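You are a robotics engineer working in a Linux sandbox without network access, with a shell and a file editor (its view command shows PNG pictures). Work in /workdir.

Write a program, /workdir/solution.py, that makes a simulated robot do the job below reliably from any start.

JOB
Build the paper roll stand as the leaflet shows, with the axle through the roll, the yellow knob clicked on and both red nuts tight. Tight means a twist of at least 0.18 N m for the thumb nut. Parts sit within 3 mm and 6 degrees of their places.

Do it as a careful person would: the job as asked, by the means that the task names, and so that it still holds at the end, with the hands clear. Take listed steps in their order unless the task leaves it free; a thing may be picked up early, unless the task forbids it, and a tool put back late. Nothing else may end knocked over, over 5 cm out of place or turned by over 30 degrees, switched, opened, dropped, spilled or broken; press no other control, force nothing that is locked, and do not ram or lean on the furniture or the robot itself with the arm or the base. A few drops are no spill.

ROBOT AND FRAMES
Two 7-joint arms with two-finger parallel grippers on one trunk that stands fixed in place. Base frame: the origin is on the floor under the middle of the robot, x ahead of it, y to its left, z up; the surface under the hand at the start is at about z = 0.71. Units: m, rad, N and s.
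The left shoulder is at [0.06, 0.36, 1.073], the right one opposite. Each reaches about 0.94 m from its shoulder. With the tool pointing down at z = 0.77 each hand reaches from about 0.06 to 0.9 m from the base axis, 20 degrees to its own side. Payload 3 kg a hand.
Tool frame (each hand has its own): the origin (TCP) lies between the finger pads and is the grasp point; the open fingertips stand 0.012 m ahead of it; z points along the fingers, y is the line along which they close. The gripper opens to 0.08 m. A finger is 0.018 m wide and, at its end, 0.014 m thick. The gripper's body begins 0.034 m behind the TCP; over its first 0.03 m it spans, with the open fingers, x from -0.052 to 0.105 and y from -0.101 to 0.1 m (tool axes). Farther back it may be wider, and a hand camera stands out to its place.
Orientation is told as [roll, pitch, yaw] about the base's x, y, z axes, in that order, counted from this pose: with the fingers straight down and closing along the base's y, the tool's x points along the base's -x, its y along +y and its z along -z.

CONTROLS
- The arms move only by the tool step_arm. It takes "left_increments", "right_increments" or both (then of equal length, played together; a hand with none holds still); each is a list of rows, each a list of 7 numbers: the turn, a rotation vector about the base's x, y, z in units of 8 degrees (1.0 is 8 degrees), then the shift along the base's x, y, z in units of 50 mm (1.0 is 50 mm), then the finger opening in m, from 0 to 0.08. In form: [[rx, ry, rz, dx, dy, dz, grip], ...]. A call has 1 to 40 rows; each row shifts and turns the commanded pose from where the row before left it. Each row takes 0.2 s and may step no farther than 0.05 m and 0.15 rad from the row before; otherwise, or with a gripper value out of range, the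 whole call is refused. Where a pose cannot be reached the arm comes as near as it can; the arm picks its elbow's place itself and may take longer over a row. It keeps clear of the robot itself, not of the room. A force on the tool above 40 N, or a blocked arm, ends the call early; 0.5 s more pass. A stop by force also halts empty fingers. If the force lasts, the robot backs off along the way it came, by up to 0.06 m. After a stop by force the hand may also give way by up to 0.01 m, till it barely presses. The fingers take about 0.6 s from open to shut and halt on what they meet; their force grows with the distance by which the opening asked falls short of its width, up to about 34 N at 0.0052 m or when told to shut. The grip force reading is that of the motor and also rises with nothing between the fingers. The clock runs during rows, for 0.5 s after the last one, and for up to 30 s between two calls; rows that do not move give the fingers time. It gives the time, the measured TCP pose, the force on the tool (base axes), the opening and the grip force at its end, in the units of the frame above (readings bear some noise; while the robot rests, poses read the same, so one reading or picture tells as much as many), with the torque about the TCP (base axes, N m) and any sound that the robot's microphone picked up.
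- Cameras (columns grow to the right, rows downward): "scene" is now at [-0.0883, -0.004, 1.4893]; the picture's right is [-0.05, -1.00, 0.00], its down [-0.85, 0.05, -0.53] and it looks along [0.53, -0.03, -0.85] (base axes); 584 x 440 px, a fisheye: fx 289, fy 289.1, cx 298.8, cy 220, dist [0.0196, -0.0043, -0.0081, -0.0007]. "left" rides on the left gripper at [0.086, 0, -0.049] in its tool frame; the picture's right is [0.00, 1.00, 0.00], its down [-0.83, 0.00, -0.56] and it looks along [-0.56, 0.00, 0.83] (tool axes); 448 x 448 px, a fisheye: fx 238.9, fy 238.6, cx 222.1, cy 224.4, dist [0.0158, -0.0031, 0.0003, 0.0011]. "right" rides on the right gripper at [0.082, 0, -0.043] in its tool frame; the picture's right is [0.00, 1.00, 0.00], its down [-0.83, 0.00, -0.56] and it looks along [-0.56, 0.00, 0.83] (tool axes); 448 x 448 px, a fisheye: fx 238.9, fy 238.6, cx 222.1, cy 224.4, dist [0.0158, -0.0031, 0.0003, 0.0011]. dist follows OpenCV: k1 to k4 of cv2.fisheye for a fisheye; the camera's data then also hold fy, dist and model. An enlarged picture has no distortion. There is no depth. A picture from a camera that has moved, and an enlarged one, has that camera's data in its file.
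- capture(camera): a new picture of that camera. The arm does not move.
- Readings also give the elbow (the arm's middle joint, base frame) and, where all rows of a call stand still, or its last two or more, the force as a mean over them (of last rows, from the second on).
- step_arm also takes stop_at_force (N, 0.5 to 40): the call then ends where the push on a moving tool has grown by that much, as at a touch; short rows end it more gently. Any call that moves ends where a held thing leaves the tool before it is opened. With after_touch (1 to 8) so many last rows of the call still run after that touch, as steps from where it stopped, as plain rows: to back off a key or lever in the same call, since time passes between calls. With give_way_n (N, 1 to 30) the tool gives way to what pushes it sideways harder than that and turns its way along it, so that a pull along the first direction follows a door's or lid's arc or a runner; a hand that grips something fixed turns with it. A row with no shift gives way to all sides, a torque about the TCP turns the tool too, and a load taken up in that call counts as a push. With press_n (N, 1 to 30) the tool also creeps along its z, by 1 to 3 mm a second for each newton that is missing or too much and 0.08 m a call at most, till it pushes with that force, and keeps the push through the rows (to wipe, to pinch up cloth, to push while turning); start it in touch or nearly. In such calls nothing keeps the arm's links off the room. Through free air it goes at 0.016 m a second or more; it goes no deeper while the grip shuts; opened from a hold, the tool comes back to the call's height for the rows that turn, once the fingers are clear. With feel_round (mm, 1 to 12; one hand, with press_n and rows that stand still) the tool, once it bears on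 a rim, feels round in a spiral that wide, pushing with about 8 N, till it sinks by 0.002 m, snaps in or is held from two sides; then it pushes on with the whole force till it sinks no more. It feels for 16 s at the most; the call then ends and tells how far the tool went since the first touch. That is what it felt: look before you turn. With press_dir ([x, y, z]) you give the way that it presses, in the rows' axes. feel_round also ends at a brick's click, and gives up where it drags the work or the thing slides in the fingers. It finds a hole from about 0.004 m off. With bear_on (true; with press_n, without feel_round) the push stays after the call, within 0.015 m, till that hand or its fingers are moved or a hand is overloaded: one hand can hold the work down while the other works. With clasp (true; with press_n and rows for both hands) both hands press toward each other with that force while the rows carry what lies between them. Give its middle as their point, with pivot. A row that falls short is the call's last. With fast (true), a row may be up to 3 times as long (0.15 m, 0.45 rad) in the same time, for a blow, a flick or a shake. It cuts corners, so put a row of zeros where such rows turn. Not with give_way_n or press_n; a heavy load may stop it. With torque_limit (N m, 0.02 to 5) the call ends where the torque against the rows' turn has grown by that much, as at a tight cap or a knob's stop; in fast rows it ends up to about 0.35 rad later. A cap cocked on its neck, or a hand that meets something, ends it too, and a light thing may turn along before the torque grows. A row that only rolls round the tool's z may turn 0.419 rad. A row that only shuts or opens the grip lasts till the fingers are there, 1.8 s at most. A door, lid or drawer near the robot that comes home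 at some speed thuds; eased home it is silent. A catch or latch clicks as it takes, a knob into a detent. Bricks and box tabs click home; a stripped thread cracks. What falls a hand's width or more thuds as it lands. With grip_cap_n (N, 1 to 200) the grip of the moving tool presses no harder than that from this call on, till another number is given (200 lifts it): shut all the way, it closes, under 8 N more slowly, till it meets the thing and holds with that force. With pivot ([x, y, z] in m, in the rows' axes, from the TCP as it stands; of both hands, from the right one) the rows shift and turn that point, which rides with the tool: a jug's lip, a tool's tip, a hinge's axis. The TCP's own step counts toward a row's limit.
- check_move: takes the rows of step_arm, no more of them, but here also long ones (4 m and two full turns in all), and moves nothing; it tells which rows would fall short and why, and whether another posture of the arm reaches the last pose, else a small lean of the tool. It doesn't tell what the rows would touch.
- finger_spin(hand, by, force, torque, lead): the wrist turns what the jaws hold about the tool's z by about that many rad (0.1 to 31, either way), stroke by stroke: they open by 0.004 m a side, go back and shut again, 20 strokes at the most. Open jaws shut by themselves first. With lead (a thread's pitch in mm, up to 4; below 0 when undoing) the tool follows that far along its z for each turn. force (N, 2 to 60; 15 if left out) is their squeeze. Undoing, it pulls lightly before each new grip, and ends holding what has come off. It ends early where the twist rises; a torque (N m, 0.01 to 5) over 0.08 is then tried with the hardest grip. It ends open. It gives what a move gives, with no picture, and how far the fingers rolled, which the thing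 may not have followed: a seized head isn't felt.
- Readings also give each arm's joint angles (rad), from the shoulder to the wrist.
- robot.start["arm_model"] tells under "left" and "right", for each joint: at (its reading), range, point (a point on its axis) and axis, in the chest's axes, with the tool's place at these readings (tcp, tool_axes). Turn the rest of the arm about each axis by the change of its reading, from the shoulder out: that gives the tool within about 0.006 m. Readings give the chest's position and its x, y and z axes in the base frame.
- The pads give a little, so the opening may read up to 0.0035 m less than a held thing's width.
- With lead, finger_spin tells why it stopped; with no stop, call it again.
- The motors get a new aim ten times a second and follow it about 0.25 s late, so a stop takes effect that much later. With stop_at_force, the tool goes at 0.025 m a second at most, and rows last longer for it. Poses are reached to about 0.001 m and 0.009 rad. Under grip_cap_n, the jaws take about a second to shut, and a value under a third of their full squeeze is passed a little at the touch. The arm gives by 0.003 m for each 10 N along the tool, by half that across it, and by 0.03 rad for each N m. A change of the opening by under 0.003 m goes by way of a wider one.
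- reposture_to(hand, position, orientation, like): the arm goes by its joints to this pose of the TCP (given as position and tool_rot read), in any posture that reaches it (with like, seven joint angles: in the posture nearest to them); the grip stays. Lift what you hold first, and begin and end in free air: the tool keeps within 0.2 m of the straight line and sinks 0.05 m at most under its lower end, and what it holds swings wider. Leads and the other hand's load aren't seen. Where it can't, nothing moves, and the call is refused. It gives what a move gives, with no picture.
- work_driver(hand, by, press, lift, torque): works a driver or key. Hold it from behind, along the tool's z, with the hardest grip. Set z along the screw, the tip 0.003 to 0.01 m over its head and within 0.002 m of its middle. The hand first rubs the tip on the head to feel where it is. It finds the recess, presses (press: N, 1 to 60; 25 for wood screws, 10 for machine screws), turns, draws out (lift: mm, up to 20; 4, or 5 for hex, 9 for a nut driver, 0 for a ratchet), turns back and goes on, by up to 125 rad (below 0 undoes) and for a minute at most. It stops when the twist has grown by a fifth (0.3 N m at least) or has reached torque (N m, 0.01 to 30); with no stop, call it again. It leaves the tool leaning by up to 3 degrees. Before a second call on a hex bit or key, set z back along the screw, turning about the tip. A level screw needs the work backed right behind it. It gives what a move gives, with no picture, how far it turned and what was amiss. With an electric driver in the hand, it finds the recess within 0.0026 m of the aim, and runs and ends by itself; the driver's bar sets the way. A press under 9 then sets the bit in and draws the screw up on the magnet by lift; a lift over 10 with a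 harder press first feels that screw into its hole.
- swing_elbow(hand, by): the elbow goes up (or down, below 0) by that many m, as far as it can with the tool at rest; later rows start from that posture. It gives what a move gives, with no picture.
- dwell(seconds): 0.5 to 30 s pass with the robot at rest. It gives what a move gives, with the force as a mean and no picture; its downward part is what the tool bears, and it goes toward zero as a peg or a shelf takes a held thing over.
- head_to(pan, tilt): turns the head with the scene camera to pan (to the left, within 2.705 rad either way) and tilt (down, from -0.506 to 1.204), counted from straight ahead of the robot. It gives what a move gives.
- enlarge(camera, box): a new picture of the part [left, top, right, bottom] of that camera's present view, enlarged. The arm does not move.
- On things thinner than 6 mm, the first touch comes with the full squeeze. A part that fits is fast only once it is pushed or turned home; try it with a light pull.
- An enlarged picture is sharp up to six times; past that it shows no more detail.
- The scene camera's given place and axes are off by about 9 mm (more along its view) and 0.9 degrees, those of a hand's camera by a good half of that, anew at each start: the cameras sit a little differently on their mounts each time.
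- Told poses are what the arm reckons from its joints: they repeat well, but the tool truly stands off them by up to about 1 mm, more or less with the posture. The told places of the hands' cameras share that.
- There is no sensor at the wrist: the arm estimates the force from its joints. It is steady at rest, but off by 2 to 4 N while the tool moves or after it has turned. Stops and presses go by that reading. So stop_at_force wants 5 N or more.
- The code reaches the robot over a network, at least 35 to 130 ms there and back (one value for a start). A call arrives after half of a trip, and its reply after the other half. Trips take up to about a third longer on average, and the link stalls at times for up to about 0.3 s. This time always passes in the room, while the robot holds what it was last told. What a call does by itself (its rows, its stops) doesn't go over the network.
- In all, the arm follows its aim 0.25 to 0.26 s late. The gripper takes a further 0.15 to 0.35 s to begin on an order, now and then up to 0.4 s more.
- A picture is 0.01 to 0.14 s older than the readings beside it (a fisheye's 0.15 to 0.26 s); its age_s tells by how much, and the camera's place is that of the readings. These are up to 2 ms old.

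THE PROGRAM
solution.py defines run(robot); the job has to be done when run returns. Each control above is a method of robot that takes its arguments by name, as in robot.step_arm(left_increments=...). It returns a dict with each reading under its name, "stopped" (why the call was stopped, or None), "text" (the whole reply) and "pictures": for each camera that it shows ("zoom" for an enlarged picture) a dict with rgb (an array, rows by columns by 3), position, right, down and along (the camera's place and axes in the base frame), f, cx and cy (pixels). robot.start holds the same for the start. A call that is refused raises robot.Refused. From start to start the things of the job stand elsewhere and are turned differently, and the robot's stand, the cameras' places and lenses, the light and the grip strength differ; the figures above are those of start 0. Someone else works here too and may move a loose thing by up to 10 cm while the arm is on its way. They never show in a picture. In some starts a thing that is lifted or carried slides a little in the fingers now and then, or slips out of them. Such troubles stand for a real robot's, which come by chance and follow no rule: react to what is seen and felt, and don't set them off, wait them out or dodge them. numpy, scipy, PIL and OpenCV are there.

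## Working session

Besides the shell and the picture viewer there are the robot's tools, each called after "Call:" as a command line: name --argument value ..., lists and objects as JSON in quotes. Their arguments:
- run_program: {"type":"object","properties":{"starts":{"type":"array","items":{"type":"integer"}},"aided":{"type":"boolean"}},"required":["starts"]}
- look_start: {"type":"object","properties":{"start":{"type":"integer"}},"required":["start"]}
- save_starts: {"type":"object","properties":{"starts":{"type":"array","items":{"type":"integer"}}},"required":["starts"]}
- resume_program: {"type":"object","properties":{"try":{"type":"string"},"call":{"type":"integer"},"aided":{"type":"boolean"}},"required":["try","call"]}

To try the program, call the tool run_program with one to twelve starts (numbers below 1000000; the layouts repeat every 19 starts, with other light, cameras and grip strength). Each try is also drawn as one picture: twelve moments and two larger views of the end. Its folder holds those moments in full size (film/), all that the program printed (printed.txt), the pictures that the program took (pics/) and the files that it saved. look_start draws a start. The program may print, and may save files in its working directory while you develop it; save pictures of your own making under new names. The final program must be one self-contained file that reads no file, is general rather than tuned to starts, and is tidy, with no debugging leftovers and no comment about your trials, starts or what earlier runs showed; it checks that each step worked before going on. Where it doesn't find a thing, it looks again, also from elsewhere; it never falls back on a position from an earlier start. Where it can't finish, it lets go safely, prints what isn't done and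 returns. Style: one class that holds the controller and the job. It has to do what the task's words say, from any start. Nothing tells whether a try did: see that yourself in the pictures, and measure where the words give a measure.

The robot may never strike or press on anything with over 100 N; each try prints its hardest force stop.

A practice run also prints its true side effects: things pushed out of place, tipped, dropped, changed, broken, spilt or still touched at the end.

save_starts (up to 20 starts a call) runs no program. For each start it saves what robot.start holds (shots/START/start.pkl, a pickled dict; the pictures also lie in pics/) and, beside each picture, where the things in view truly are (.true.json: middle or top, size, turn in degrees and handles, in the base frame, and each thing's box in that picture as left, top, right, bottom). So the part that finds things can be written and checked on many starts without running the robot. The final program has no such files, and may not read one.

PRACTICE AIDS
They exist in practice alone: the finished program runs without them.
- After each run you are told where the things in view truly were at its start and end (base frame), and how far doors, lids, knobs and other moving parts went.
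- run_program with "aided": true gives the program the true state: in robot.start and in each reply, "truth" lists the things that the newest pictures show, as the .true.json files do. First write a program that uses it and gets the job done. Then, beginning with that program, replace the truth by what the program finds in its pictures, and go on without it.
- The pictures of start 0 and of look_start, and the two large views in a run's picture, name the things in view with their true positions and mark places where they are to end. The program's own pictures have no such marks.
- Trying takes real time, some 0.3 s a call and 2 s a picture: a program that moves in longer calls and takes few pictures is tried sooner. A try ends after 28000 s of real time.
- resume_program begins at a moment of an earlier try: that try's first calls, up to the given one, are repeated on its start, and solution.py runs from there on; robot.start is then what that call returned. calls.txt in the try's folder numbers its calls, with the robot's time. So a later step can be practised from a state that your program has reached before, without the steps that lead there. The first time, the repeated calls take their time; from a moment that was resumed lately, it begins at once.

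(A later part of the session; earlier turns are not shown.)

View /workdir/tmp/l1.png

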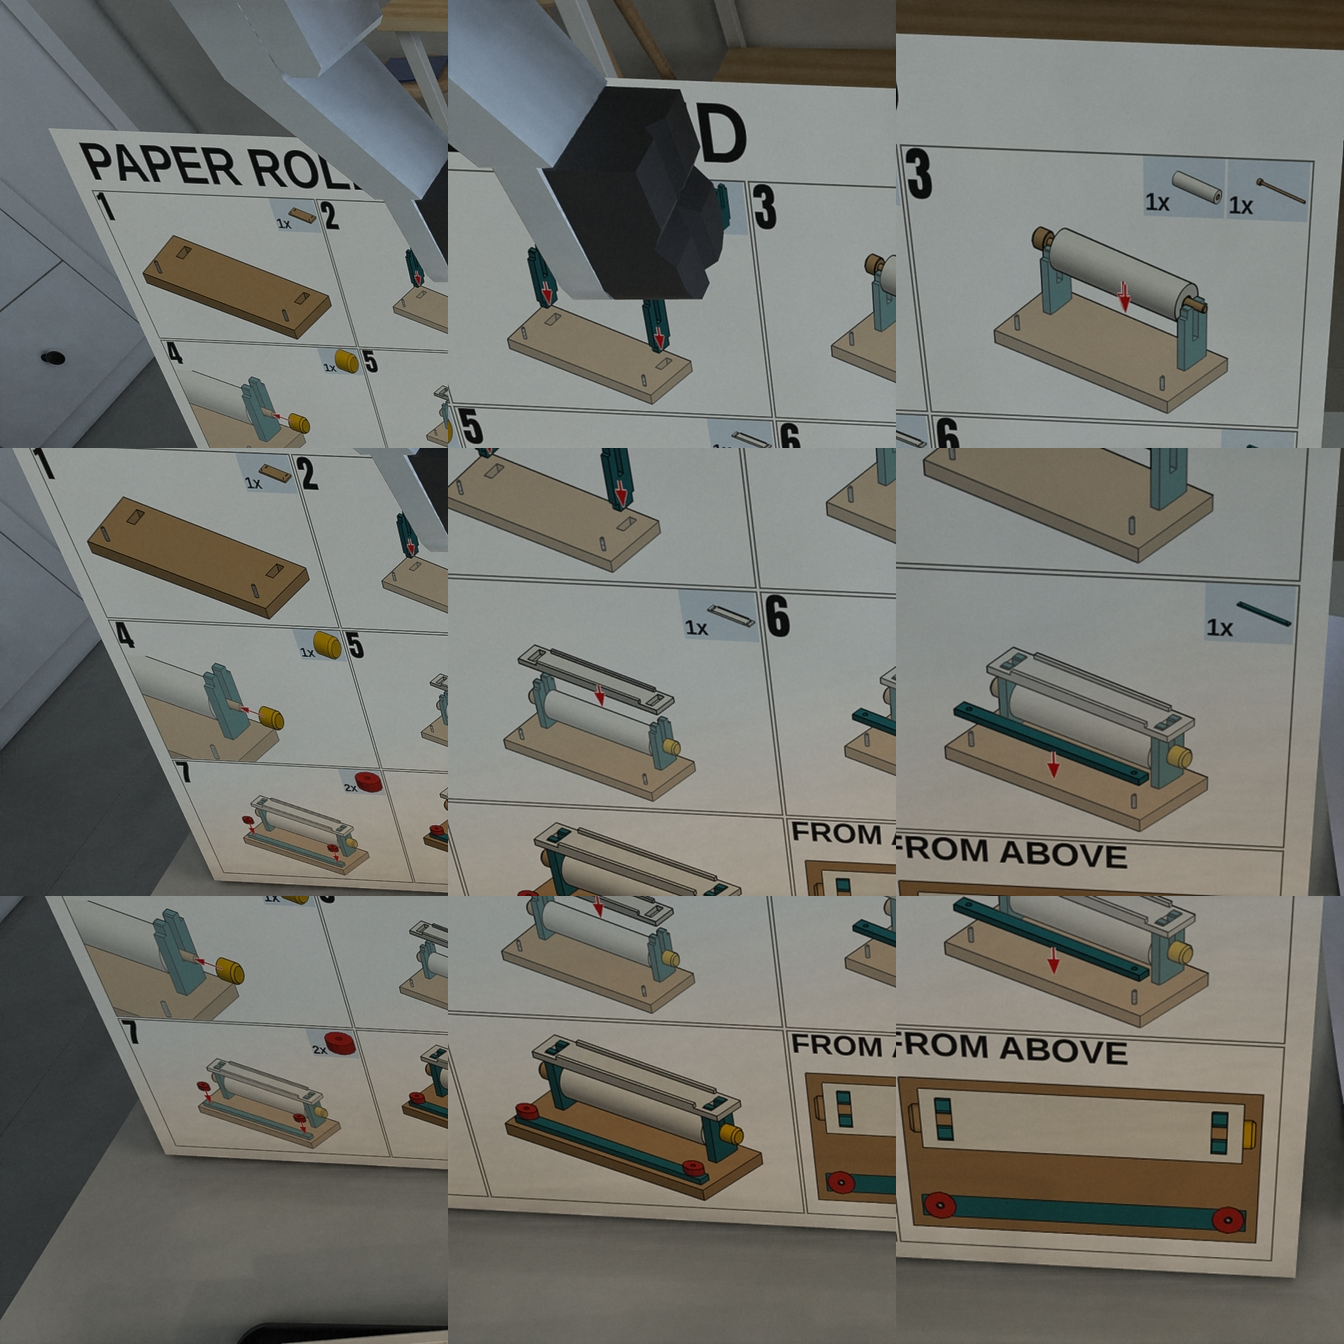

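View /workdir/runs/002_start0/film.png

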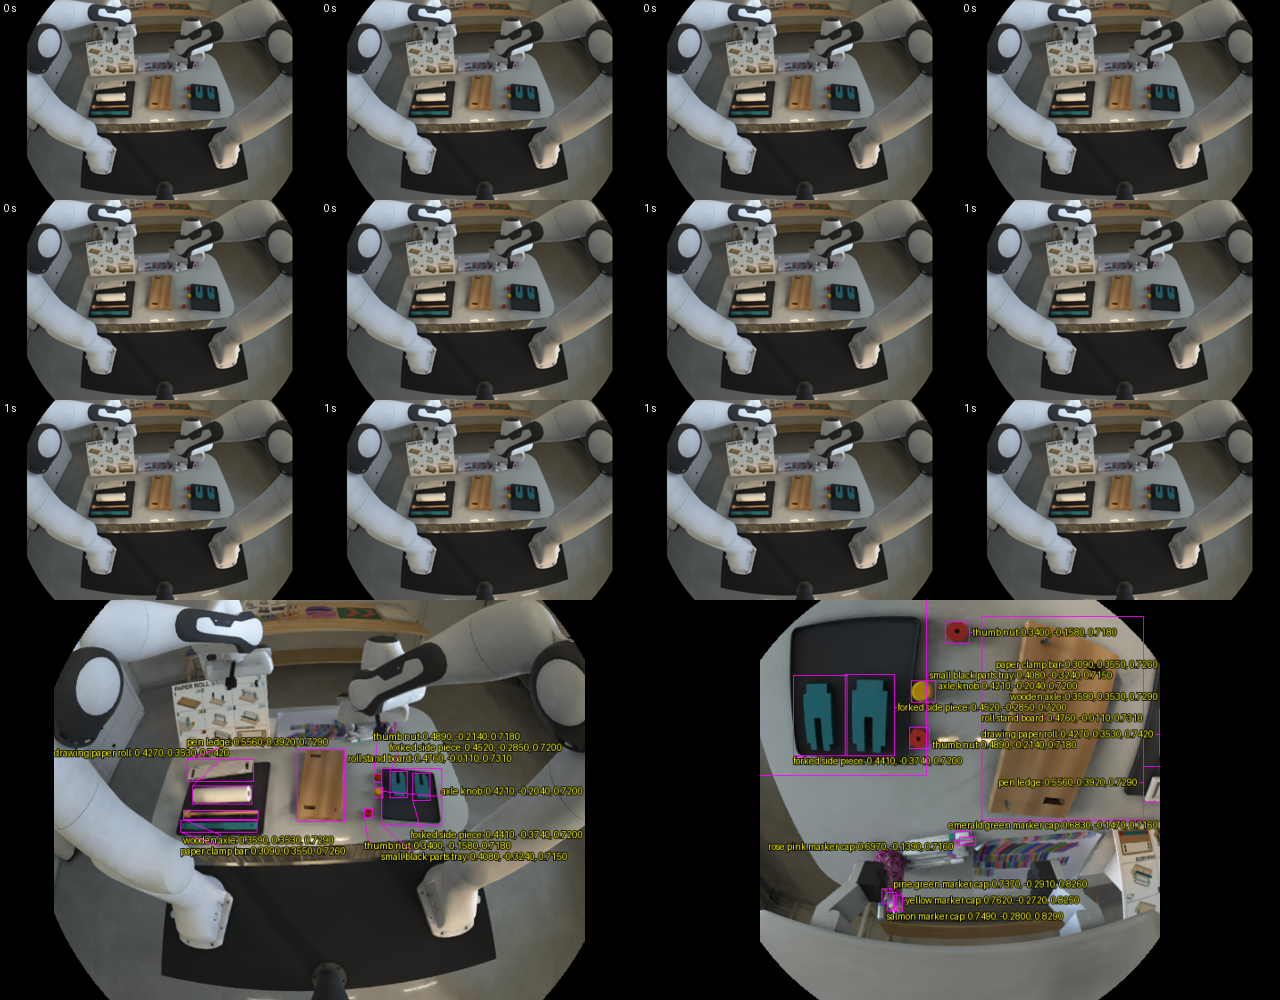

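```bash
cd /workdir; python3 -c "
from PIL import Image
import pickle, json
for part in range(2):
    im=Image.new('RGB',(584*3,330*4))
    for i in range(10):
        s=part*10+i
        if s>18: break
        st=pickle.load(open(f'shots/{s}/start.pkl','rb'))
        im.paste(Image.fromarray(st['pictures']['scene']['rgb']).crop((70,40,520,330)).resize((584,376)),((i%3)*584,(i//3)*330))
    im.save(f'tmp/s{part}.png')
for s in range(19):
    st=pickle.load(open(f'shots/{s}/start.pkl','rb'))
    print(s, st['left_position'],st['left_tool_rot'], st['right_position'],st['right_tool_rot'], st['head pan, tilt'], st['chest position'])
    seen=set()
    for c in ['scene','left','right']:
        for t in json.load(open(f'shots/{s}/pics/000_{c}.true.json'))['things']:
            k=(t['name'],tuple(t['centre']))
            if k in seen or 'marker' in t['name']: continue
            seen.add(k)
            print('   ',t['name'],t['centre'],t['size'],t['yaw'],t['tilt'],t['foot_top_z'])
"
```

```text
0 [0.6106, 0.2211, 1.061] [0.0, 0.0, 0.0] [0.4929, -0.1584, 0.9593] [0.0, -0.002, -0.002] [-0.054, 1.011] [-0.0002, 0.0002, 1.073]
    roll stand board [0.476, -0.011, 0.731] [0.3, 0.15, 0.042] -7.0 0 [0.71, 0.752]
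    forked side piece [0.452, -0.285, 0.72] [0.012, 0.054, 0.109] -62.0 90 [0.714, 0.726]
    forked side piece [0.441, -0.374, 0.72] [0.012, 0.054, 0.109] -62.0 90 [0.714, 0.726]
    wooden axle [0.359, 0.353, 0.729] [0.028, 0.028, 0.281] 179.0 90 [0.713, 0.745]
    drawing paper roll [0.427, 0.353, 0.742] [0.056, 0.056, 0.21] 179.0 90 [0.712, 0.772]
    pen ledge [0.556, 0.392, 0.729] [0.27, 0.058, 0.016] 95.0 0 [0.721, 0.737]
    paper clamp bar [0.309, 0.355, 0.726] [0.28, 0.022, 0.01] -91.0 0 [0.721, 0.731]
    thumb nut [0.34, -0.158, 0.718] [0.028, 0.028, 0.016] 0.0 0 [0.71, 0.726]
    thumb nut [0.489, -0.214, 0.718] [0.028, 0.028, 0.016] -143.0 0 [0.71, 0.726]
    axle knob [0.421, -0.204, 0.72] [0.028, 0.028, 0.021] 9.0 0 [0.71, 0.731]
    small black parts tray [0.408, -0.324, 0.715] [0.21, 0.22, 0.011] -99.0 0 [0.71, 0.721]
1 [0.4701, 0.2575, 1.0288] [0.0, -0.002, 0.0] [0.5651, -0.103, 1.0028] [0.0, 0.0, 0.0] [-0.112, 0.969] [-0.0001, 0.0, 1.0732]
    roll stand board [0.577, 0.087, 0.731] [0.3, 0.15, 0.042] -88.0 0 [0.71, 0.752]
    forked side piece [0.579, -0.152, 0.72] [0.012, 0.054, 0.109] -2.0 90 [0.714, 0.726]
    forked side piece [0.581, -0.242, 0.72] [0.012, 0.054, 0.109] -2.0 90 [0.714, 0.726]
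    wooden axle [0.457, 0.496, 0.729] [0.028, 0.028, 0.281] 172.0 90 [0.713, 0.745]
    drawing paper roll [0.525, 0.487, 0.742] [0.056, 0.056, 0.21] 172.0 90 [0.712, 0.772]
    pen ledge [0.671, 0.537, 0.729] [0.27, 0.058, 0.016] -103.0 0 [0.721, 0.737]
    paper clamp bar [0.408, 0.504, 0.726] [0.28, 0.022, 0.01] -98.0 0 [0.721, 0.731]
    thumb nut [0.425, 0.128, 0.718] [0.028, 0.028, 0.016] 15.0 0 [0.71, 0.726]
    thumb nut [0.56, -0.351, 0.718] [0.028, 0.028, 0.016] 26.0 0 [0.71, 0.726]
    axle knob [0.375, -0.217, 0.72] [0.028, 0.028, 0.021] -33.0 0 [0.71, 0.731]
    small black parts tray [0.542, -0.196, 0.715] [0.21, 0.22, 0.011] -92.0 0 [0.71, 0.721]
2 [0.5464, 0.2519, 0.9822] [0.0, -0.002, 0.0] [0.4743, -0.1968, 0.9569] [0.0, 0.0, 0.0] [0.276, 1.019] [-0.0001, -0.0, 1.073]
    roll stand board [0.625, 0.055, 0.731] [0.3, 0.15, 0.042] -85.0 0 [0.71, 0.752]
    forked side piece [0.615, -0.236, 0.72] [0.012, 0.054, 0.109] -74.0 90 [0.714, 0.726]
    forked side piece [0.618, -0.326, 0.72] [0.012, 0.054, 0.109] -74.0 90 [0.714, 0.726]
    wooden axle [0.542, 0.416, 0.729] [0.028, 0.028, 0.281] -175.0 90 [0.713, 0.745]
    drawing paper roll [0.61, 0.422, 0.742] [0.056, 0.056, 0.21] -175.0 90 [0.712, 0.772]
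    pen ledge [0.701, 0.43, 0.729] [0.27, 0.058, 0.016] -85.0 0 [0.721, 0.737]
    paper clamp bar [0.493, 0.413, 0.726] [0.28, 0.022, 0.01] -85.0 0 [0.721, 0.731]
    thumb nut [0.453, 0.084, 0.718] [0.028, 0.028, 0.016] -102.0 0 [0.71, 0.726]
    thumb nut [0.426, -0.36, 0.718] [0.028, 0.028, 0.016] -32.0 0 [0.71, 0.726]
    axle knob [0.437, -0.301, 0.72] [0.028, 0.028, 0.021] -57.0 0 [0.71, 0.731]
    small black parts tray [0.578, -0.281, 0.715] [0.21, 0.22, 0.011] -90.0 0 [0.71, 0.721]
    large black parts tray [0.616, 0.423, 0.719] [0.33, 0.31, 0.019] -85.0 0 [0.71, 0.729]
3 [0.4667, 0.4831, 0.9527] [0.0, 0.0, 0.0] [0.4834, -0.0459, 0.985] [0.0, 0.0, 0.0] [0.099, 0.995] [0.0002, -0.0, 1.0729]
    roll stand board [0.41, 0.107, 0.731] [0.3, 0.15, 0.042] 75.0 0 [0.71, 0.752]
    forked side piece [0.465, -0.163, 0.72] [0.012, 0.054, 0.109] -110.0 90 [0.714, 0.726]
    forked side piece [0.482, -0.251, 0.72] [0.012, 0.054, 0.109] -110.0 90 [0.714, 0.726]
    wooden axle [0.36, 0.489, 0.729] [0.028, 0.028, 0.281] 178.0 90 [0.713, 0.745]
    drawing paper roll [0.428, 0.487, 0.742] [0.056, 0.056, 0.21] 178.0 90 [0.712, 0.772]
    pen ledge [0.579, 0.229, 0.725] [0.27, 0.058, 0.016] 85.0 3 [0.71, 0.739]
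    paper clamp bar [0.31, 0.491, 0.726] [0.28, 0.022, 0.01] -92.0 0 [0.721, 0.731]
    thumb nut [0.361, -0.295, 0.722] [0.028, 0.028, 0.016] -97.0 0 [0.714, 0.73]
    thumb nut [0.276, -0.119, 0.718] [0.028, 0.028, 0.016] 146.0 0 [0.71, 0.726]
    axle knob [0.254, -0.191, 0.72] [0.028, 0.028, 0.021] 25.0 0 [0.71, 0.731]
    large black parts tray [0.434, 0.487, 0.719] [0.33, 0.31, 0.019] -92.0 0 [0.71, 0.729]
    roll stand leaflet [0.737, 0.495, 0.843] [0.42, 0.193, 0.265] -89.0 0 [0.71, 0.975]
    small black parts tray [0.436, -0.212, 0.715] [0.21, 0.22, 0.011] -82.0 0 [0.71, 0.721]
4 [0.5607, 0.1855, 0.966] [-0.002, -0.002, 0.002] [0.5362, -0.2095, 1.0123] [0.0, 0.0, 0.002] [0.403, 1.201] [0.0, 0.0, 1.0729]
    roll stand board [0.473, -0.011, 0.731] [0.3, 0.15, 0.042] 127.0 0 [0.71, 0.752]
    forked side piece [0.452, -0.255, 0.72] [0.012, 0.054, 0.109] 0.0 90 [0.714, 0.726]
    forked side piece [0.456, -0.345, 0.72] [0.012, 0.054, 0.109] 0.0 90 [0.714, 0.726]
    wooden axle [0.394, 0.39, 0.729] [0.028, 0.028, 0.281] -178.0 90 [0.713, 0.745]
    drawing paper roll [0.462, 0.392, 0.742] [0.056, 0.056, 0.21] -178.0 90 [0.712, 0.772]
    pen ledge [0.553, 0.395, 0.729] [0.27, 0.058, 0.016] -88.0 0 [0.721, 0.737]
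    paper clamp bar [0.344, 0.389, 0.726] [0.28, 0.022, 0.01] -88.0 0 [0.721, 0.731]
    thumb nut [0.267, -0.275, 0.718] [0.028, 0.028, 0.016] -166.0 0 [0.71, 0.726]
    thumb nut [0.428, -0.445, 0.718] [0.028, 0.028, 0.016] 152.0 0 [0.71, 0.726]
    axle knob [0.277, -0.146, 0.72] [0.028, 0.028, 0.021] -11.0 0 [0.71, 0.731]
5 [0.6288, 0.271, 1.047] [0.0, 0.0, 0.0] [0.5061, -0.3093, 1.0369] [0.0, 0.0, 0.0] [-0.239, 0.99] [-0.0, -0.0, 1.0731]
    roll stand board [0.496, -0.076, 0.731] [0.3, 0.15, 0.042] -88.0 0 [0.71, 0.752]
    forked side piece [0.496, -0.32, 0.72] [0.012, 0.054, 0.109] 15.0 90 [0.714, 0.726]
    forked side piece [0.524, -0.406, 0.72] [0.012, 0.054, 0.109] 15.0 90 [0.714, 0.726]
    wooden axle [0.413, 0.28, 0.729] [0.028, 0.028, 0.281] 177.0 90 [0.713, 0.745]
    drawing paper roll [0.481, 0.277, 0.742] [0.056, 0.056, 0.21] 177.0 90 [0.712, 0.772]
    pen ledge [0.594, 0.293, 0.729] [0.27, 0.058, 0.016] 73.0 0 [0.721, 0.737]
    paper clamp bar [0.363, 0.283, 0.726] [0.28, 0.022, 0.01] -93.0 0 [0.721, 0.731]
    thumb nut [0.371, -0.519, 0.718] [0.028, 0.028, 0.016] -127.0 0 [0.71, 0.726]
    thumb nut [0.351, -0.183, 0.718] [0.028, 0.028, 0.016] 144.0 0 [0.71, 0.726]
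    axle knob [0.427, -0.543, 0.72] [0.028, 0.028, 0.021] 4.0 0 [0.71, 0.731]
    roll stand leaflet [0.786, 0.32, 0.843] [0.42, 0.193, 0.265] -90.0 0 [0.71, 0.975]
    small black parts tray [0.473, -0.373, 0.715] [0.21, 0.22, 0.011] -75.0 0 [0.71, 0.721]
    large black parts tray [0.487, 0.277, 0.719] [0.33, 0.31, 0.019] -93.0 0 [0.71, 0.729]
6 [0.5889, 0.3752, 0.9704] [0.001, 0.0, 0.0] [0.6454, -0.1777, 0.9646] [0.0, 0.0, 0.0] [0.204, 1.002] [-0.0001, -0.0, 1.0729]
    roll stand board [0.512, 0.027, 0.731] [0.3, 0.15, 0.042] -87.0 0 [0.71, 0.752]
    forked side piece [0.521, -0.205, 0.72] [0.012, 0.054, 0.109] 0.0 90 [0.714, 0.726]
    forked side piece [0.524, -0.295, 0.72] [0.012, 0.054, 0.109] 0.0 90 [0.714, 0.726]
    wooden axle [0.432, 0.437, 0.729] [0.028, 0.028, 0.281] 176.0 90 [0.713, 0.745]
    drawing paper roll [0.5, 0.433, 0.742] [0.056, 0.056, 0.21] 176.0 90 [0.712, 0.772]
    pen ledge [0.609, 0.39, 0.729] [0.27, 0.058, 0.016] -97.0 0 [0.721, 0.737]
    paper clamp bar [0.382, 0.441, 0.726] [0.28, 0.022, 0.01] -94.0 0 [0.721, 0.731]
    thumb nut [0.388, 0.042, 0.718] [0.028, 0.028, 0.016] -47.0 0 [0.71, 0.726]
    thumb nut [0.336, -0.203, 0.718] [0.028, 0.028, 0.016] -124.0 0 [0.71, 0.726]
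    axle knob [0.351, -0.062, 0.72] [0.028, 0.028, 0.021] -29.0 0 [0.71, 0.731]
7 [0.4839, 0.2639, 1.0288] [0.0, 0.0, -0.002] [0.5355, -0.1848, 0.9766] [0.0, -0.002, 0.0] [-0.01, 0.939] [-0.0001, 0.0001, 1.0732]
    roll stand board [0.471, 0.053, 0.731] [0.3, 0.15, 0.042] -74.0 0 [0.71, 0.752]
    forked side piece [0.522, -0.245, 0.72] [0.012, 0.054, 0.109] -64.0 90 [0.714, 0.726]
    forked side piece [0.54, -0.333, 0.72] [0.012, 0.054, 0.109] -64.0 90 [0.714, 0.726]
    wooden axle [0.415, 0.415, 0.729] [0.028, 0.028, 0.281] -176.0 90 [0.713, 0.745]
    drawing paper roll [0.484, 0.42, 0.742] [0.056, 0.056, 0.21] -176.0 90 [0.712, 0.772]
    pen ledge [0.61, 0.378, 0.729] [0.27, 0.058, 0.016] -96.0 0 [0.721, 0.737]
    paper clamp bar [0.366, 0.412, 0.726] [0.28, 0.022, 0.01] -86.0 0 [0.721, 0.731]
    thumb nut [0.404, -0.326, 0.722] [0.028, 0.028, 0.016] -78.0 0 [0.714, 0.73]
    thumb nut [0.328, -0.275, 0.718] [0.028, 0.028, 0.016] 123.0 0 [0.71, 0.726]
    axle knob [0.311, 0.004, 0.72] [0.028, 0.028, 0.021] -125.0 0 [0.71, 0.731]
    small black parts tray [0.493, -0.295, 0.715] [0.21, 0.22, 0.011] -81.0 0 [0.71, 0.721]
8 [0.5464, 0.2503, 1.0153] [0.0, 0.0, 0.002] [0.5783, -0.3272, 1.0302] [0.0, 0.0, 0.002] [0.0, 0.766] [0.0001, -0.0001, 1.073]
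    roll stand board [0.503, -0.035, 0.731] [0.3, 0.15, 0.042] -127.0 0 [0.71, 0.752]
    forked side piece [0.514, -0.291, 0.72] [0.012, 0.054, 0.109] -1.0 90 [0.714, 0.726]
    forked side piece [0.517, -0.382, 0.72] [0.012, 0.054, 0.109] -1.0 90 [0.714, 0.726]
    wooden axle [0.444, 0.328, 0.729] [0.028, 0.028, 0.281] -176.0 90 [0.713, 0.745]
    drawing paper roll [0.512, 0.333, 0.742] [0.056, 0.056, 0.21] -176.0 90 [0.712, 0.772]
    pen ledge [0.59, 0.344, 0.729] [0.27, 0.058, 0.016] -85.0 0 [0.721, 0.737]
    paper clamp bar [0.395, 0.325, 0.726] [0.28, 0.022, 0.01] -86.0 0 [0.721, 0.731]
    thumb nut [0.306, -0.358, 0.718] [0.028, 0.028, 0.016] 81.0 0 [0.71, 0.726]
    thumb nut [0.335, -0.265, 0.718] [0.028, 0.028, 0.016] 82.0 0 [0.71, 0.726]
    axle knob [0.308, -0.417, 0.72] [0.028, 0.028, 0.021] -124.0 0 [0.71, 0.731]
    large black parts tray [0.518, 0.333, 0.719] [0.33, 0.31, 0.019] -86.0 0 [0.71, 0.729]
9 [0.5948, 0.2534, 0.9987] [0.0, 0.0, 0.002] [0.5239, -0.1547, 1.0484] [0.0, 0.0, 0.0] [0.351, 0.789] [0.0002, 0.0001, 1.073]
    roll stand board [0.521, 0.015, 0.731] [0.3, 0.15, 0.042] -172.0 0 [0.71, 0.752]
    forked side piece [0.48, -0.332, 0.72] [0.012, 0.054, 0.109] -75.0 90 [0.714, 0.726]
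    forked side piece [0.482, -0.422, 0.72] [0.012, 0.054, 0.109] -75.0 90 [0.714, 0.726]
    wooden axle [0.435, 0.353, 0.729] [0.028, 0.028, 0.281] 174.0 90 [0.713, 0.745]
    drawing paper roll [0.503, 0.347, 0.742] [0.056, 0.056, 0.21] 174.0 90 [0.712, 0.772]
    pen ledge [0.638, 0.295, 0.729] [0.27, 0.058, 0.016] -101.0 0 [0.721, 0.737]
    paper clamp bar [0.385, 0.358, 0.726] [0.28, 0.022, 0.01] -96.0 0 [0.721, 0.731]
    thumb nut [0.377, -0.191, 0.718] [0.028, 0.028, 0.016] -51.0 0 [0.71, 0.726]
    thumb nut [0.475, -0.161, 0.718] [0.028, 0.028, 0.016] -145.0 0 [0.71, 0.726]
    axle knob [0.451, -0.221, 0.72] [0.028, 0.028, 0.021] 47.0 0 [0.71, 0.731]
    roll stand leaflet [0.805, 0.365, 0.843] [0.42, 0.193, 0.265] -90.0 0 [0.71, 0.975]
    large black parts tray [0.509, 0.346, 0.719] [0.33, 0.31, 0.019] -96.0 0 [0.71, 0.729]
10 [0.6195, 0.2494, 0.9676] [0.0, 0.0, 0.0] [0.4699, -0.293, 1.0192] [0.0, 0.0, 0.0] [-0.187, 0.798] [0.0001, -0.0001, 1.073]
    roll stand board [0.569, -0.027, 0.731] [0.3, 0.15, 0.042] -94.0 0 [0.71, 0.752]
    forked side piece [0.57, -0.294, 0.72] [0.012, 0.054, 0.109] 5.0 90 [0.714, 0.726]
    forked side piece [0.575, -0.384, 0.72] [0.012, 0.054, 0.109] 5.0 90 [0.714, 0.726]
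    wooden axle [0.488, 0.335, 0.729] [0.028, 0.028, 0.281] 175.0 90 [0.713, 0.745]
    drawing paper roll [0.556, 0.329, 0.742] [0.056, 0.056, 0.21] 175.0 90 [0.712, 0.772]
    pen ledge [0.689, 0.395, 0.729] [0.27, 0.058, 0.016] 80.0 3 [0.715, 0.743]
    paper clamp bar [0.438, 0.339, 0.726] [0.28, 0.022, 0.01] -95.0 0 [0.721, 0.731]
    thumb nut [0.384, -0.221, 0.718] [0.028, 0.028, 0.016] 101.0 0 [0.71, 0.726]
    thumb nut [0.561, -0.48, 0.718] [0.028, 0.028, 0.016] 48.0 0 [0.71, 0.726]
    axle knob [0.445, -0.351, 0.724] [0.028, 0.028, 0.021] 69.0 0 [0.714, 0.735]
    large black parts tray [0.562, 0.328, 0.719] [0.33, 0.31, 0.019] -95.0 0 [0.71, 0.729]
    roll stand leaflet [0.864, 0.356, 0.843] [0.42, 0.193, 0.265] -88.0 0 [0.71, 0.975]
    small black parts tray [0.534, -0.34, 0.715] [0.21, 0.22, 0.011] -89.0 0 [0.71, 0.721]
11 [0.6372, 0.236, 0.9798] [0.0, 0.0, 0.0] [0.5981, -0.2679, 1.0349] [0.0, 0.0, 0.0] [-0.117, 0.627] [0.0001, -0.0001, 1.073]
    roll stand board [0.707, 0.017, 0.731] [0.3, 0.15, 0.042] 167.0 0 [0.71, 0.752]
    forked side piece [0.72, -0.291, 0.72] [0.012, 0.054, 0.109] 26.0 90 [0.714, 0.726]
    forked side piece [0.732, -0.38, 0.72] [0.012, 0.054, 0.109] 26.0 90 [0.714, 0.726]
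    wooden axle [0.6, 0.322, 0.729] [0.028, 0.028, 0.281] -177.0 90 [0.713, 0.745]
    drawing paper roll [0.668, 0.326, 0.742] [0.056, 0.056, 0.21] -177.0 90 [0.712, 0.772]
    pen ledge [0.819, 0.387, 0.729] [0.27, 0.058, 0.016] 88.0 0 [0.721, 0.737]
    paper clamp bar [0.551, 0.319, 0.726] [0.28, 0.022, 0.01] -87.0 0 [0.721, 0.731]
    thumb nut [0.677, -0.162, 0.718] [0.028, 0.028, 0.016] 154.0 0 [0.71, 0.726]
    thumb nut [0.557, -0.184, 0.718] [0.028, 0.028, 0.016] -154.0 0 [0.71, 0.726]
    axle knob [0.602, -0.405, 0.724] [0.028, 0.028, 0.021] -84.0 0 [0.714, 0.735]
    large black parts tray [0.674, 0.327, 0.719] [0.33, 0.31, 0.019] -87.0 0 [0.71, 0.729]
    small black parts tray [0.688, -0.339, 0.715] [0.21, 0.22, 0.011] -85.0 0 [0.71, 0.721]
    roll stand leaflet [0.998, 0.365, 0.843] [0.42, 0.193, 0.265] -91.0 0 [0.71, 0.975]
12 [0.6575, 0.2255, 1.0575] [0.0, 0.0, 0.002] [0.5273, -0.1844, 0.9575] [0.0, 0.0, -0.003] [0.12, 0.939] [-0.0001, 0.0, 1.0729]
    roll stand board [0.574, 0.022, 0.731] [0.3, 0.15, 0.042] -98.0 0 [0.71, 0.752]
    forked side piece [0.656, -0.223, 0.72] [0.012, 0.054, 0.109] 27.0 90 [0.714, 0.726]
    forked side piece [0.658, -0.313, 0.72] [0.012, 0.054, 0.109] 27.0 90 [0.714, 0.726]
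    wooden axle [0.581, 0.379, 0.729] [0.028, 0.028, 0.281] -174.0 90 [0.713, 0.745]
    drawing paper roll [0.649, 0.387, 0.742] [0.056, 0.056, 0.21] -174.0 90 [0.712, 0.772]
    pen ledge [0.774, 0.302, 0.729] [0.27, 0.058, 0.016] -103.0 0 [0.721, 0.737]
    paper clamp bar [0.532, 0.374, 0.726] [0.28, 0.022, 0.01] -84.0 0 [0.721, 0.731]
    thumb nut [0.486, -0.412, 0.718] [0.028, 0.028, 0.016] -87.0 0 [0.71, 0.726]
    thumb nut [0.6, -0.452, 0.718] [0.028, 0.028, 0.016] -153.0 0 [0.71, 0.726]
    axle knob [0.57, -0.327, 0.724] [0.028, 0.028, 0.021] -149.0 0 [0.714, 0.735]
    small black parts tray [0.619, -0.267, 0.715] [0.21, 0.22, 0.011] -91.0 0 [0.71, 0.721]
    large black parts tray [0.655, 0.388, 0.719] [0.33, 0.31, 0.019] -84.0 0 [0.71, 0.729]
    roll stand leaflet [0.96, 0.41, 0.843] [0.42, 0.193, 0.265] -92.0 0 [0.71, 0.975]
13 [0.4905, 0.2187, 1.0272] [0.0, 0.0, 0.002] [0.5882, -0.3113, 1.0215] [0.002, 0.0, 0.0] [0.087, 1.012] [-0.0, 0.0, 1.073]
    roll stand board [0.455, -0.045, 0.731] [0.3, 0.15, 0.042] -168.0 0 [0.71, 0.752]
    forked side piece [0.409, -0.3, 0.72] [0.012, 0.054, 0.109] 1.0 90 [0.714, 0.726]
    forked side piece [0.414, -0.39, 0.72] [0.012, 0.054, 0.109] 1.0 90 [0.714, 0.726]
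    wooden axle [0.395, 0.311, 0.729] [0.028, 0.028, 0.281] -175.0 90 [0.713, 0.745]
    drawing paper roll [0.463, 0.318, 0.742] [0.056, 0.056, 0.21] -175.0 90 [0.712, 0.772]
    pen ledge [0.553, 0.326, 0.729] [0.27, 0.058, 0.016] -85.0 0 [0.721, 0.737]
    paper clamp bar [0.345, 0.307, 0.726] [0.28, 0.022, 0.01] -85.0 0 [0.721, 0.731]
    thumb nut [0.415, -0.183, 0.718] [0.028, 0.028, 0.016] -163.0 0 [0.71, 0.726]
    thumb nut [0.256, -0.181, 0.718] [0.028, 0.028, 0.016] -120.0 0 [0.71, 0.726]
    axle knob [0.327, -0.197, 0.72] [0.028, 0.028, 0.021] 49.0 0 [0.71, 0.731]
14 [0.4486, 0.2856, 0.9604] [-0.002, -0.003, 0.0] [0.4064, -0.0593, 1.0507] [0.0, 0.0, 0.0] [0.175, 0.96] [-0.0, -0.0, 1.073]
    roll stand board [0.489, 0.114, 0.731] [0.3, 0.15, 0.042] -88.0 0 [0.71, 0.752]
    forked side piece [0.501, -0.155, 0.72] [0.012, 0.054, 0.109] 0.0 90 [0.714, 0.726]
    forked side piece [0.505, -0.245, 0.72] [0.012, 0.054, 0.109] 0.0 90 [0.714, 0.726]
    wooden axle [0.397, 0.454, 0.729] [0.028, 0.028, 0.281] -179.0 90 [0.713, 0.745]
    drawing paper roll [0.466, 0.455, 0.742] [0.056, 0.056, 0.21] -179.0 90 [0.712, 0.772]
    pen ledge [0.557, 0.456, 0.729] [0.27, 0.058, 0.016] -89.0 0 [0.721, 0.737]
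    paper clamp bar [0.348, 0.454, 0.726] [0.28, 0.022, 0.01] -89.0 0 [0.721, 0.731]
    thumb nut [0.318, 0.202, 0.718] [0.028, 0.028, 0.016] -113.0 0 [0.71, 0.726]
    thumb nut [0.515, -0.349, 0.718] [0.028, 0.028, 0.016] -110.0 0 [0.71, 0.726]
    axle knob [0.363, -0.042, 0.72] [0.028, 0.028, 0.021] 74.0 0 [0.71, 0.731]
    large black parts tray [0.472, 0.455, 0.719] [0.33, 0.31, 0.019] -89.0 0 [0.71, 0.729]
    small black parts tray [0.465, -0.2, 0.715] [0.21, 0.22, 0.011] -90.0 0 [0.71, 0.721]
    roll stand leaflet [0.809, 0.503, 0.843] [0.42, 0.193, 0.265] -96.0 0 [0.71, 0.975]
15 [0.4578, 0.2464, 0.9808] [0.0, 0.0, 0.0] [0.5667, -0.2359, 1.0422] [0.0, 0.0, 0.002] [0.403, 1.084] [0.0001, -0.0, 1.0731]
    roll stand board [0.623, 0.04, 0.731] [0.3, 0.15, 0.042] 144.0 0 [0.71, 0.752]
    forked side piece [0.587, -0.199, 0.72] [0.012, 0.054, 0.109] 0.0 90 [0.714, 0.726]
    forked side piece [0.591, -0.289, 0.72] [0.012, 0.054, 0.109] 0.0 90 [0.714, 0.726]
    wooden axle [0.52, 0.421, 0.729] [0.028, 0.028, 0.281] 175.0 90 [0.713, 0.745]
    drawing paper roll [0.588, 0.416, 0.742] [0.056, 0.056, 0.21] 175.0 90 [0.712, 0.772]
    pen ledge [0.679, 0.408, 0.729] [0.27, 0.058, 0.016] -95.0 0 [0.721, 0.737]
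    paper clamp bar [0.471, 0.426, 0.726] [0.28, 0.022, 0.01] -95.0 0 [0.721, 0.731]
    thumb nut [0.416, 0.047, 0.718] [0.028, 0.028, 0.016] 153.0 0 [0.71, 0.726]
    thumb nut [0.559, -0.398, 0.718] [0.028, 0.028, 0.016] 30.0 0 [0.71, 0.726]
    axle knob [0.489, -0.404, 0.72] [0.028, 0.028, 0.021] 130.0 0 [0.71, 0.731]
    small black parts tray [0.55, -0.244, 0.715] [0.21, 0.22, 0.011] -90.0 0 [0.71, 0.721]
    large black parts tray [0.594, 0.415, 0.719] [0.33, 0.31, 0.019] -95.0 0 [0.71, 0.729]
16 [0.5188, 0.2196, 0.9892] [0.002, 0.002, 0.0] [0.6166, -0.2615, 0.977] [0.0, 0.0, 0.0] [0.129, 0.951] [-0.0001, 0.0001, 1.0729]
    roll stand board [0.582, -0.009, 0.731] [0.3, 0.15, 0.042] -8.0 0 [0.71, 0.752]
    forked side piece [0.579, -0.296, 0.72] [0.012, 0.054, 0.109] 0.0 90 [0.714, 0.726]
    forked side piece [0.579, -0.386, 0.72] [0.012, 0.054, 0.109] -1.0 90 [0.714, 0.726]
    wooden axle [0.469, 0.328, 0.729] [0.028, 0.028, 0.281] -167.0 90 [0.713, 0.745]
    drawing paper roll [0.536, 0.344, 0.742] [0.056, 0.056, 0.21] -167.0 90 [0.712, 0.772]
    pen ledge [0.628, 0.391, 0.729] [0.27, 0.058, 0.016] -71.0 0 [0.721, 0.737]
    paper clamp bar [0.42, 0.318, 0.726] [0.28, 0.022, 0.01] -77.0 0 [0.721, 0.731]
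    thumb nut [0.415, -0.314, 0.718] [0.028, 0.028, 0.016] -35.0 0 [0.71, 0.726]
    thumb nut [0.453, -0.157, 0.718] [0.028, 0.028, 0.016] 86.0 0 [0.71, 0.726]
    axle knob [0.524, -0.167, 0.72] [0.028, 0.028, 0.021] -6.0 0 [0.71, 0.731]
    small black parts tray [0.541, -0.339, 0.715] [0.21, 0.22, 0.011] -92.0 0 [0.71, 0.721]
17 [0.5576, 0.234, 1.0401] [0.0, 0.0, 0.0] [0.6278, -0.277, 1.0571] [0.0, 0.0, 0.002] [0.429, 0.848] [-0.0001, 0.0001, 1.0731]
    roll stand board [0.607, -0.068, 0.731] [0.3, 0.15, 0.042] -88.0 0 [0.71, 0.752]
    forked side piece [0.595, -0.316, 0.72] [0.012, 0.054, 0.109] 2.0 90 [0.714, 0.726]
    forked side piece [0.601, -0.406, 0.72] [0.012, 0.054, 0.109] 2.0 90 [0.714, 0.726]
    wooden axle [0.533, 0.352, 0.729] [0.028, 0.028, 0.281] 173.0 90 [0.713, 0.745]
    drawing paper roll [0.601, 0.344, 0.742] [0.056, 0.056, 0.21] 173.0 90 [0.712, 0.772]
    pen ledge [0.707, 0.279, 0.729] [0.27, 0.058, 0.016] -104.0 0 [0.721, 0.737]
    paper clamp bar [0.484, 0.359, 0.726] [0.28, 0.022, 0.01] -97.0 0 [0.721, 0.731]
    thumb nut [0.403, -0.254, 0.718] [0.028, 0.028, 0.016] -97.0 0 [0.71, 0.726]
    thumb nut [0.472, -0.145, 0.718] [0.028, 0.028, 0.016] 141.0 0 [0.71, 0.726]
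    axle knob [0.424, -0.009, 0.72] [0.028, 0.028, 0.021] 38.0 0 [0.71, 0.731]
    large black parts tray [0.607, 0.343, 0.719] [0.33, 0.31, 0.019] -97.0 0 [0.71, 0.729]
    small black parts tray [0.56, -0.362, 0.715] [0.21, 0.22, 0.011] -88.0 0 [0.71, 0.721]
18 [0.5597, 0.2256, 1.0319] [0.0, 0.0, 0.002] [0.476, -0.2426, 0.9619] [0.0, 0.0, 0.0] [0.11, 1.005] [0.0001, 0.0, 1.0731]
    roll stand board [0.405, -0.039, 0.731] [0.3, 0.15, 0.042] 87.0 0 [0.71, 0.752]
    forked side piece [0.471, -0.302, 0.72] [0.012, 0.054, 0.109] 9.0 90 [0.714, 0.726]
    forked side piece [0.468, -0.392, 0.72] [0.012, 0.054, 0.109] 10.0 90 [0.714, 0.726]
    wooden axle [0.39, 0.349, 0.729] [0.028, 0.028, 0.281] 171.0 90 [0.713, 0.745]
    drawing paper roll [0.457, 0.339, 0.742] [0.056, 0.056, 0.21] 171.0 90 [0.712, 0.772]
    pen ledge [0.547, 0.325, 0.729] [0.27, 0.058, 0.016] -99.0 0 [0.721, 0.737]
    paper clamp bar [0.341, 0.357, 0.726] [0.28, 0.022, 0.01] -99.0 0 [0.721, 0.731]
    thumb nut [0.263, 0.028, 0.718] [0.028, 0.028, 0.016] 34.0 0 [0.71, 0.726]
    thumb nut [0.281, -0.305, 0.718] [0.028, 0.028, 0.016] 98.0 0 [0.71, 0.726]
    axle knob [0.32, -0.38, 0.725] [0.028, 0.028, 0.021] 176.0 0 [0.715, 0.736]
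    small black parts tray [0.431, -0.344, 0.715] [0.21, 0.22, 0.011] -94.0 0 [0.71, 0.721]
```

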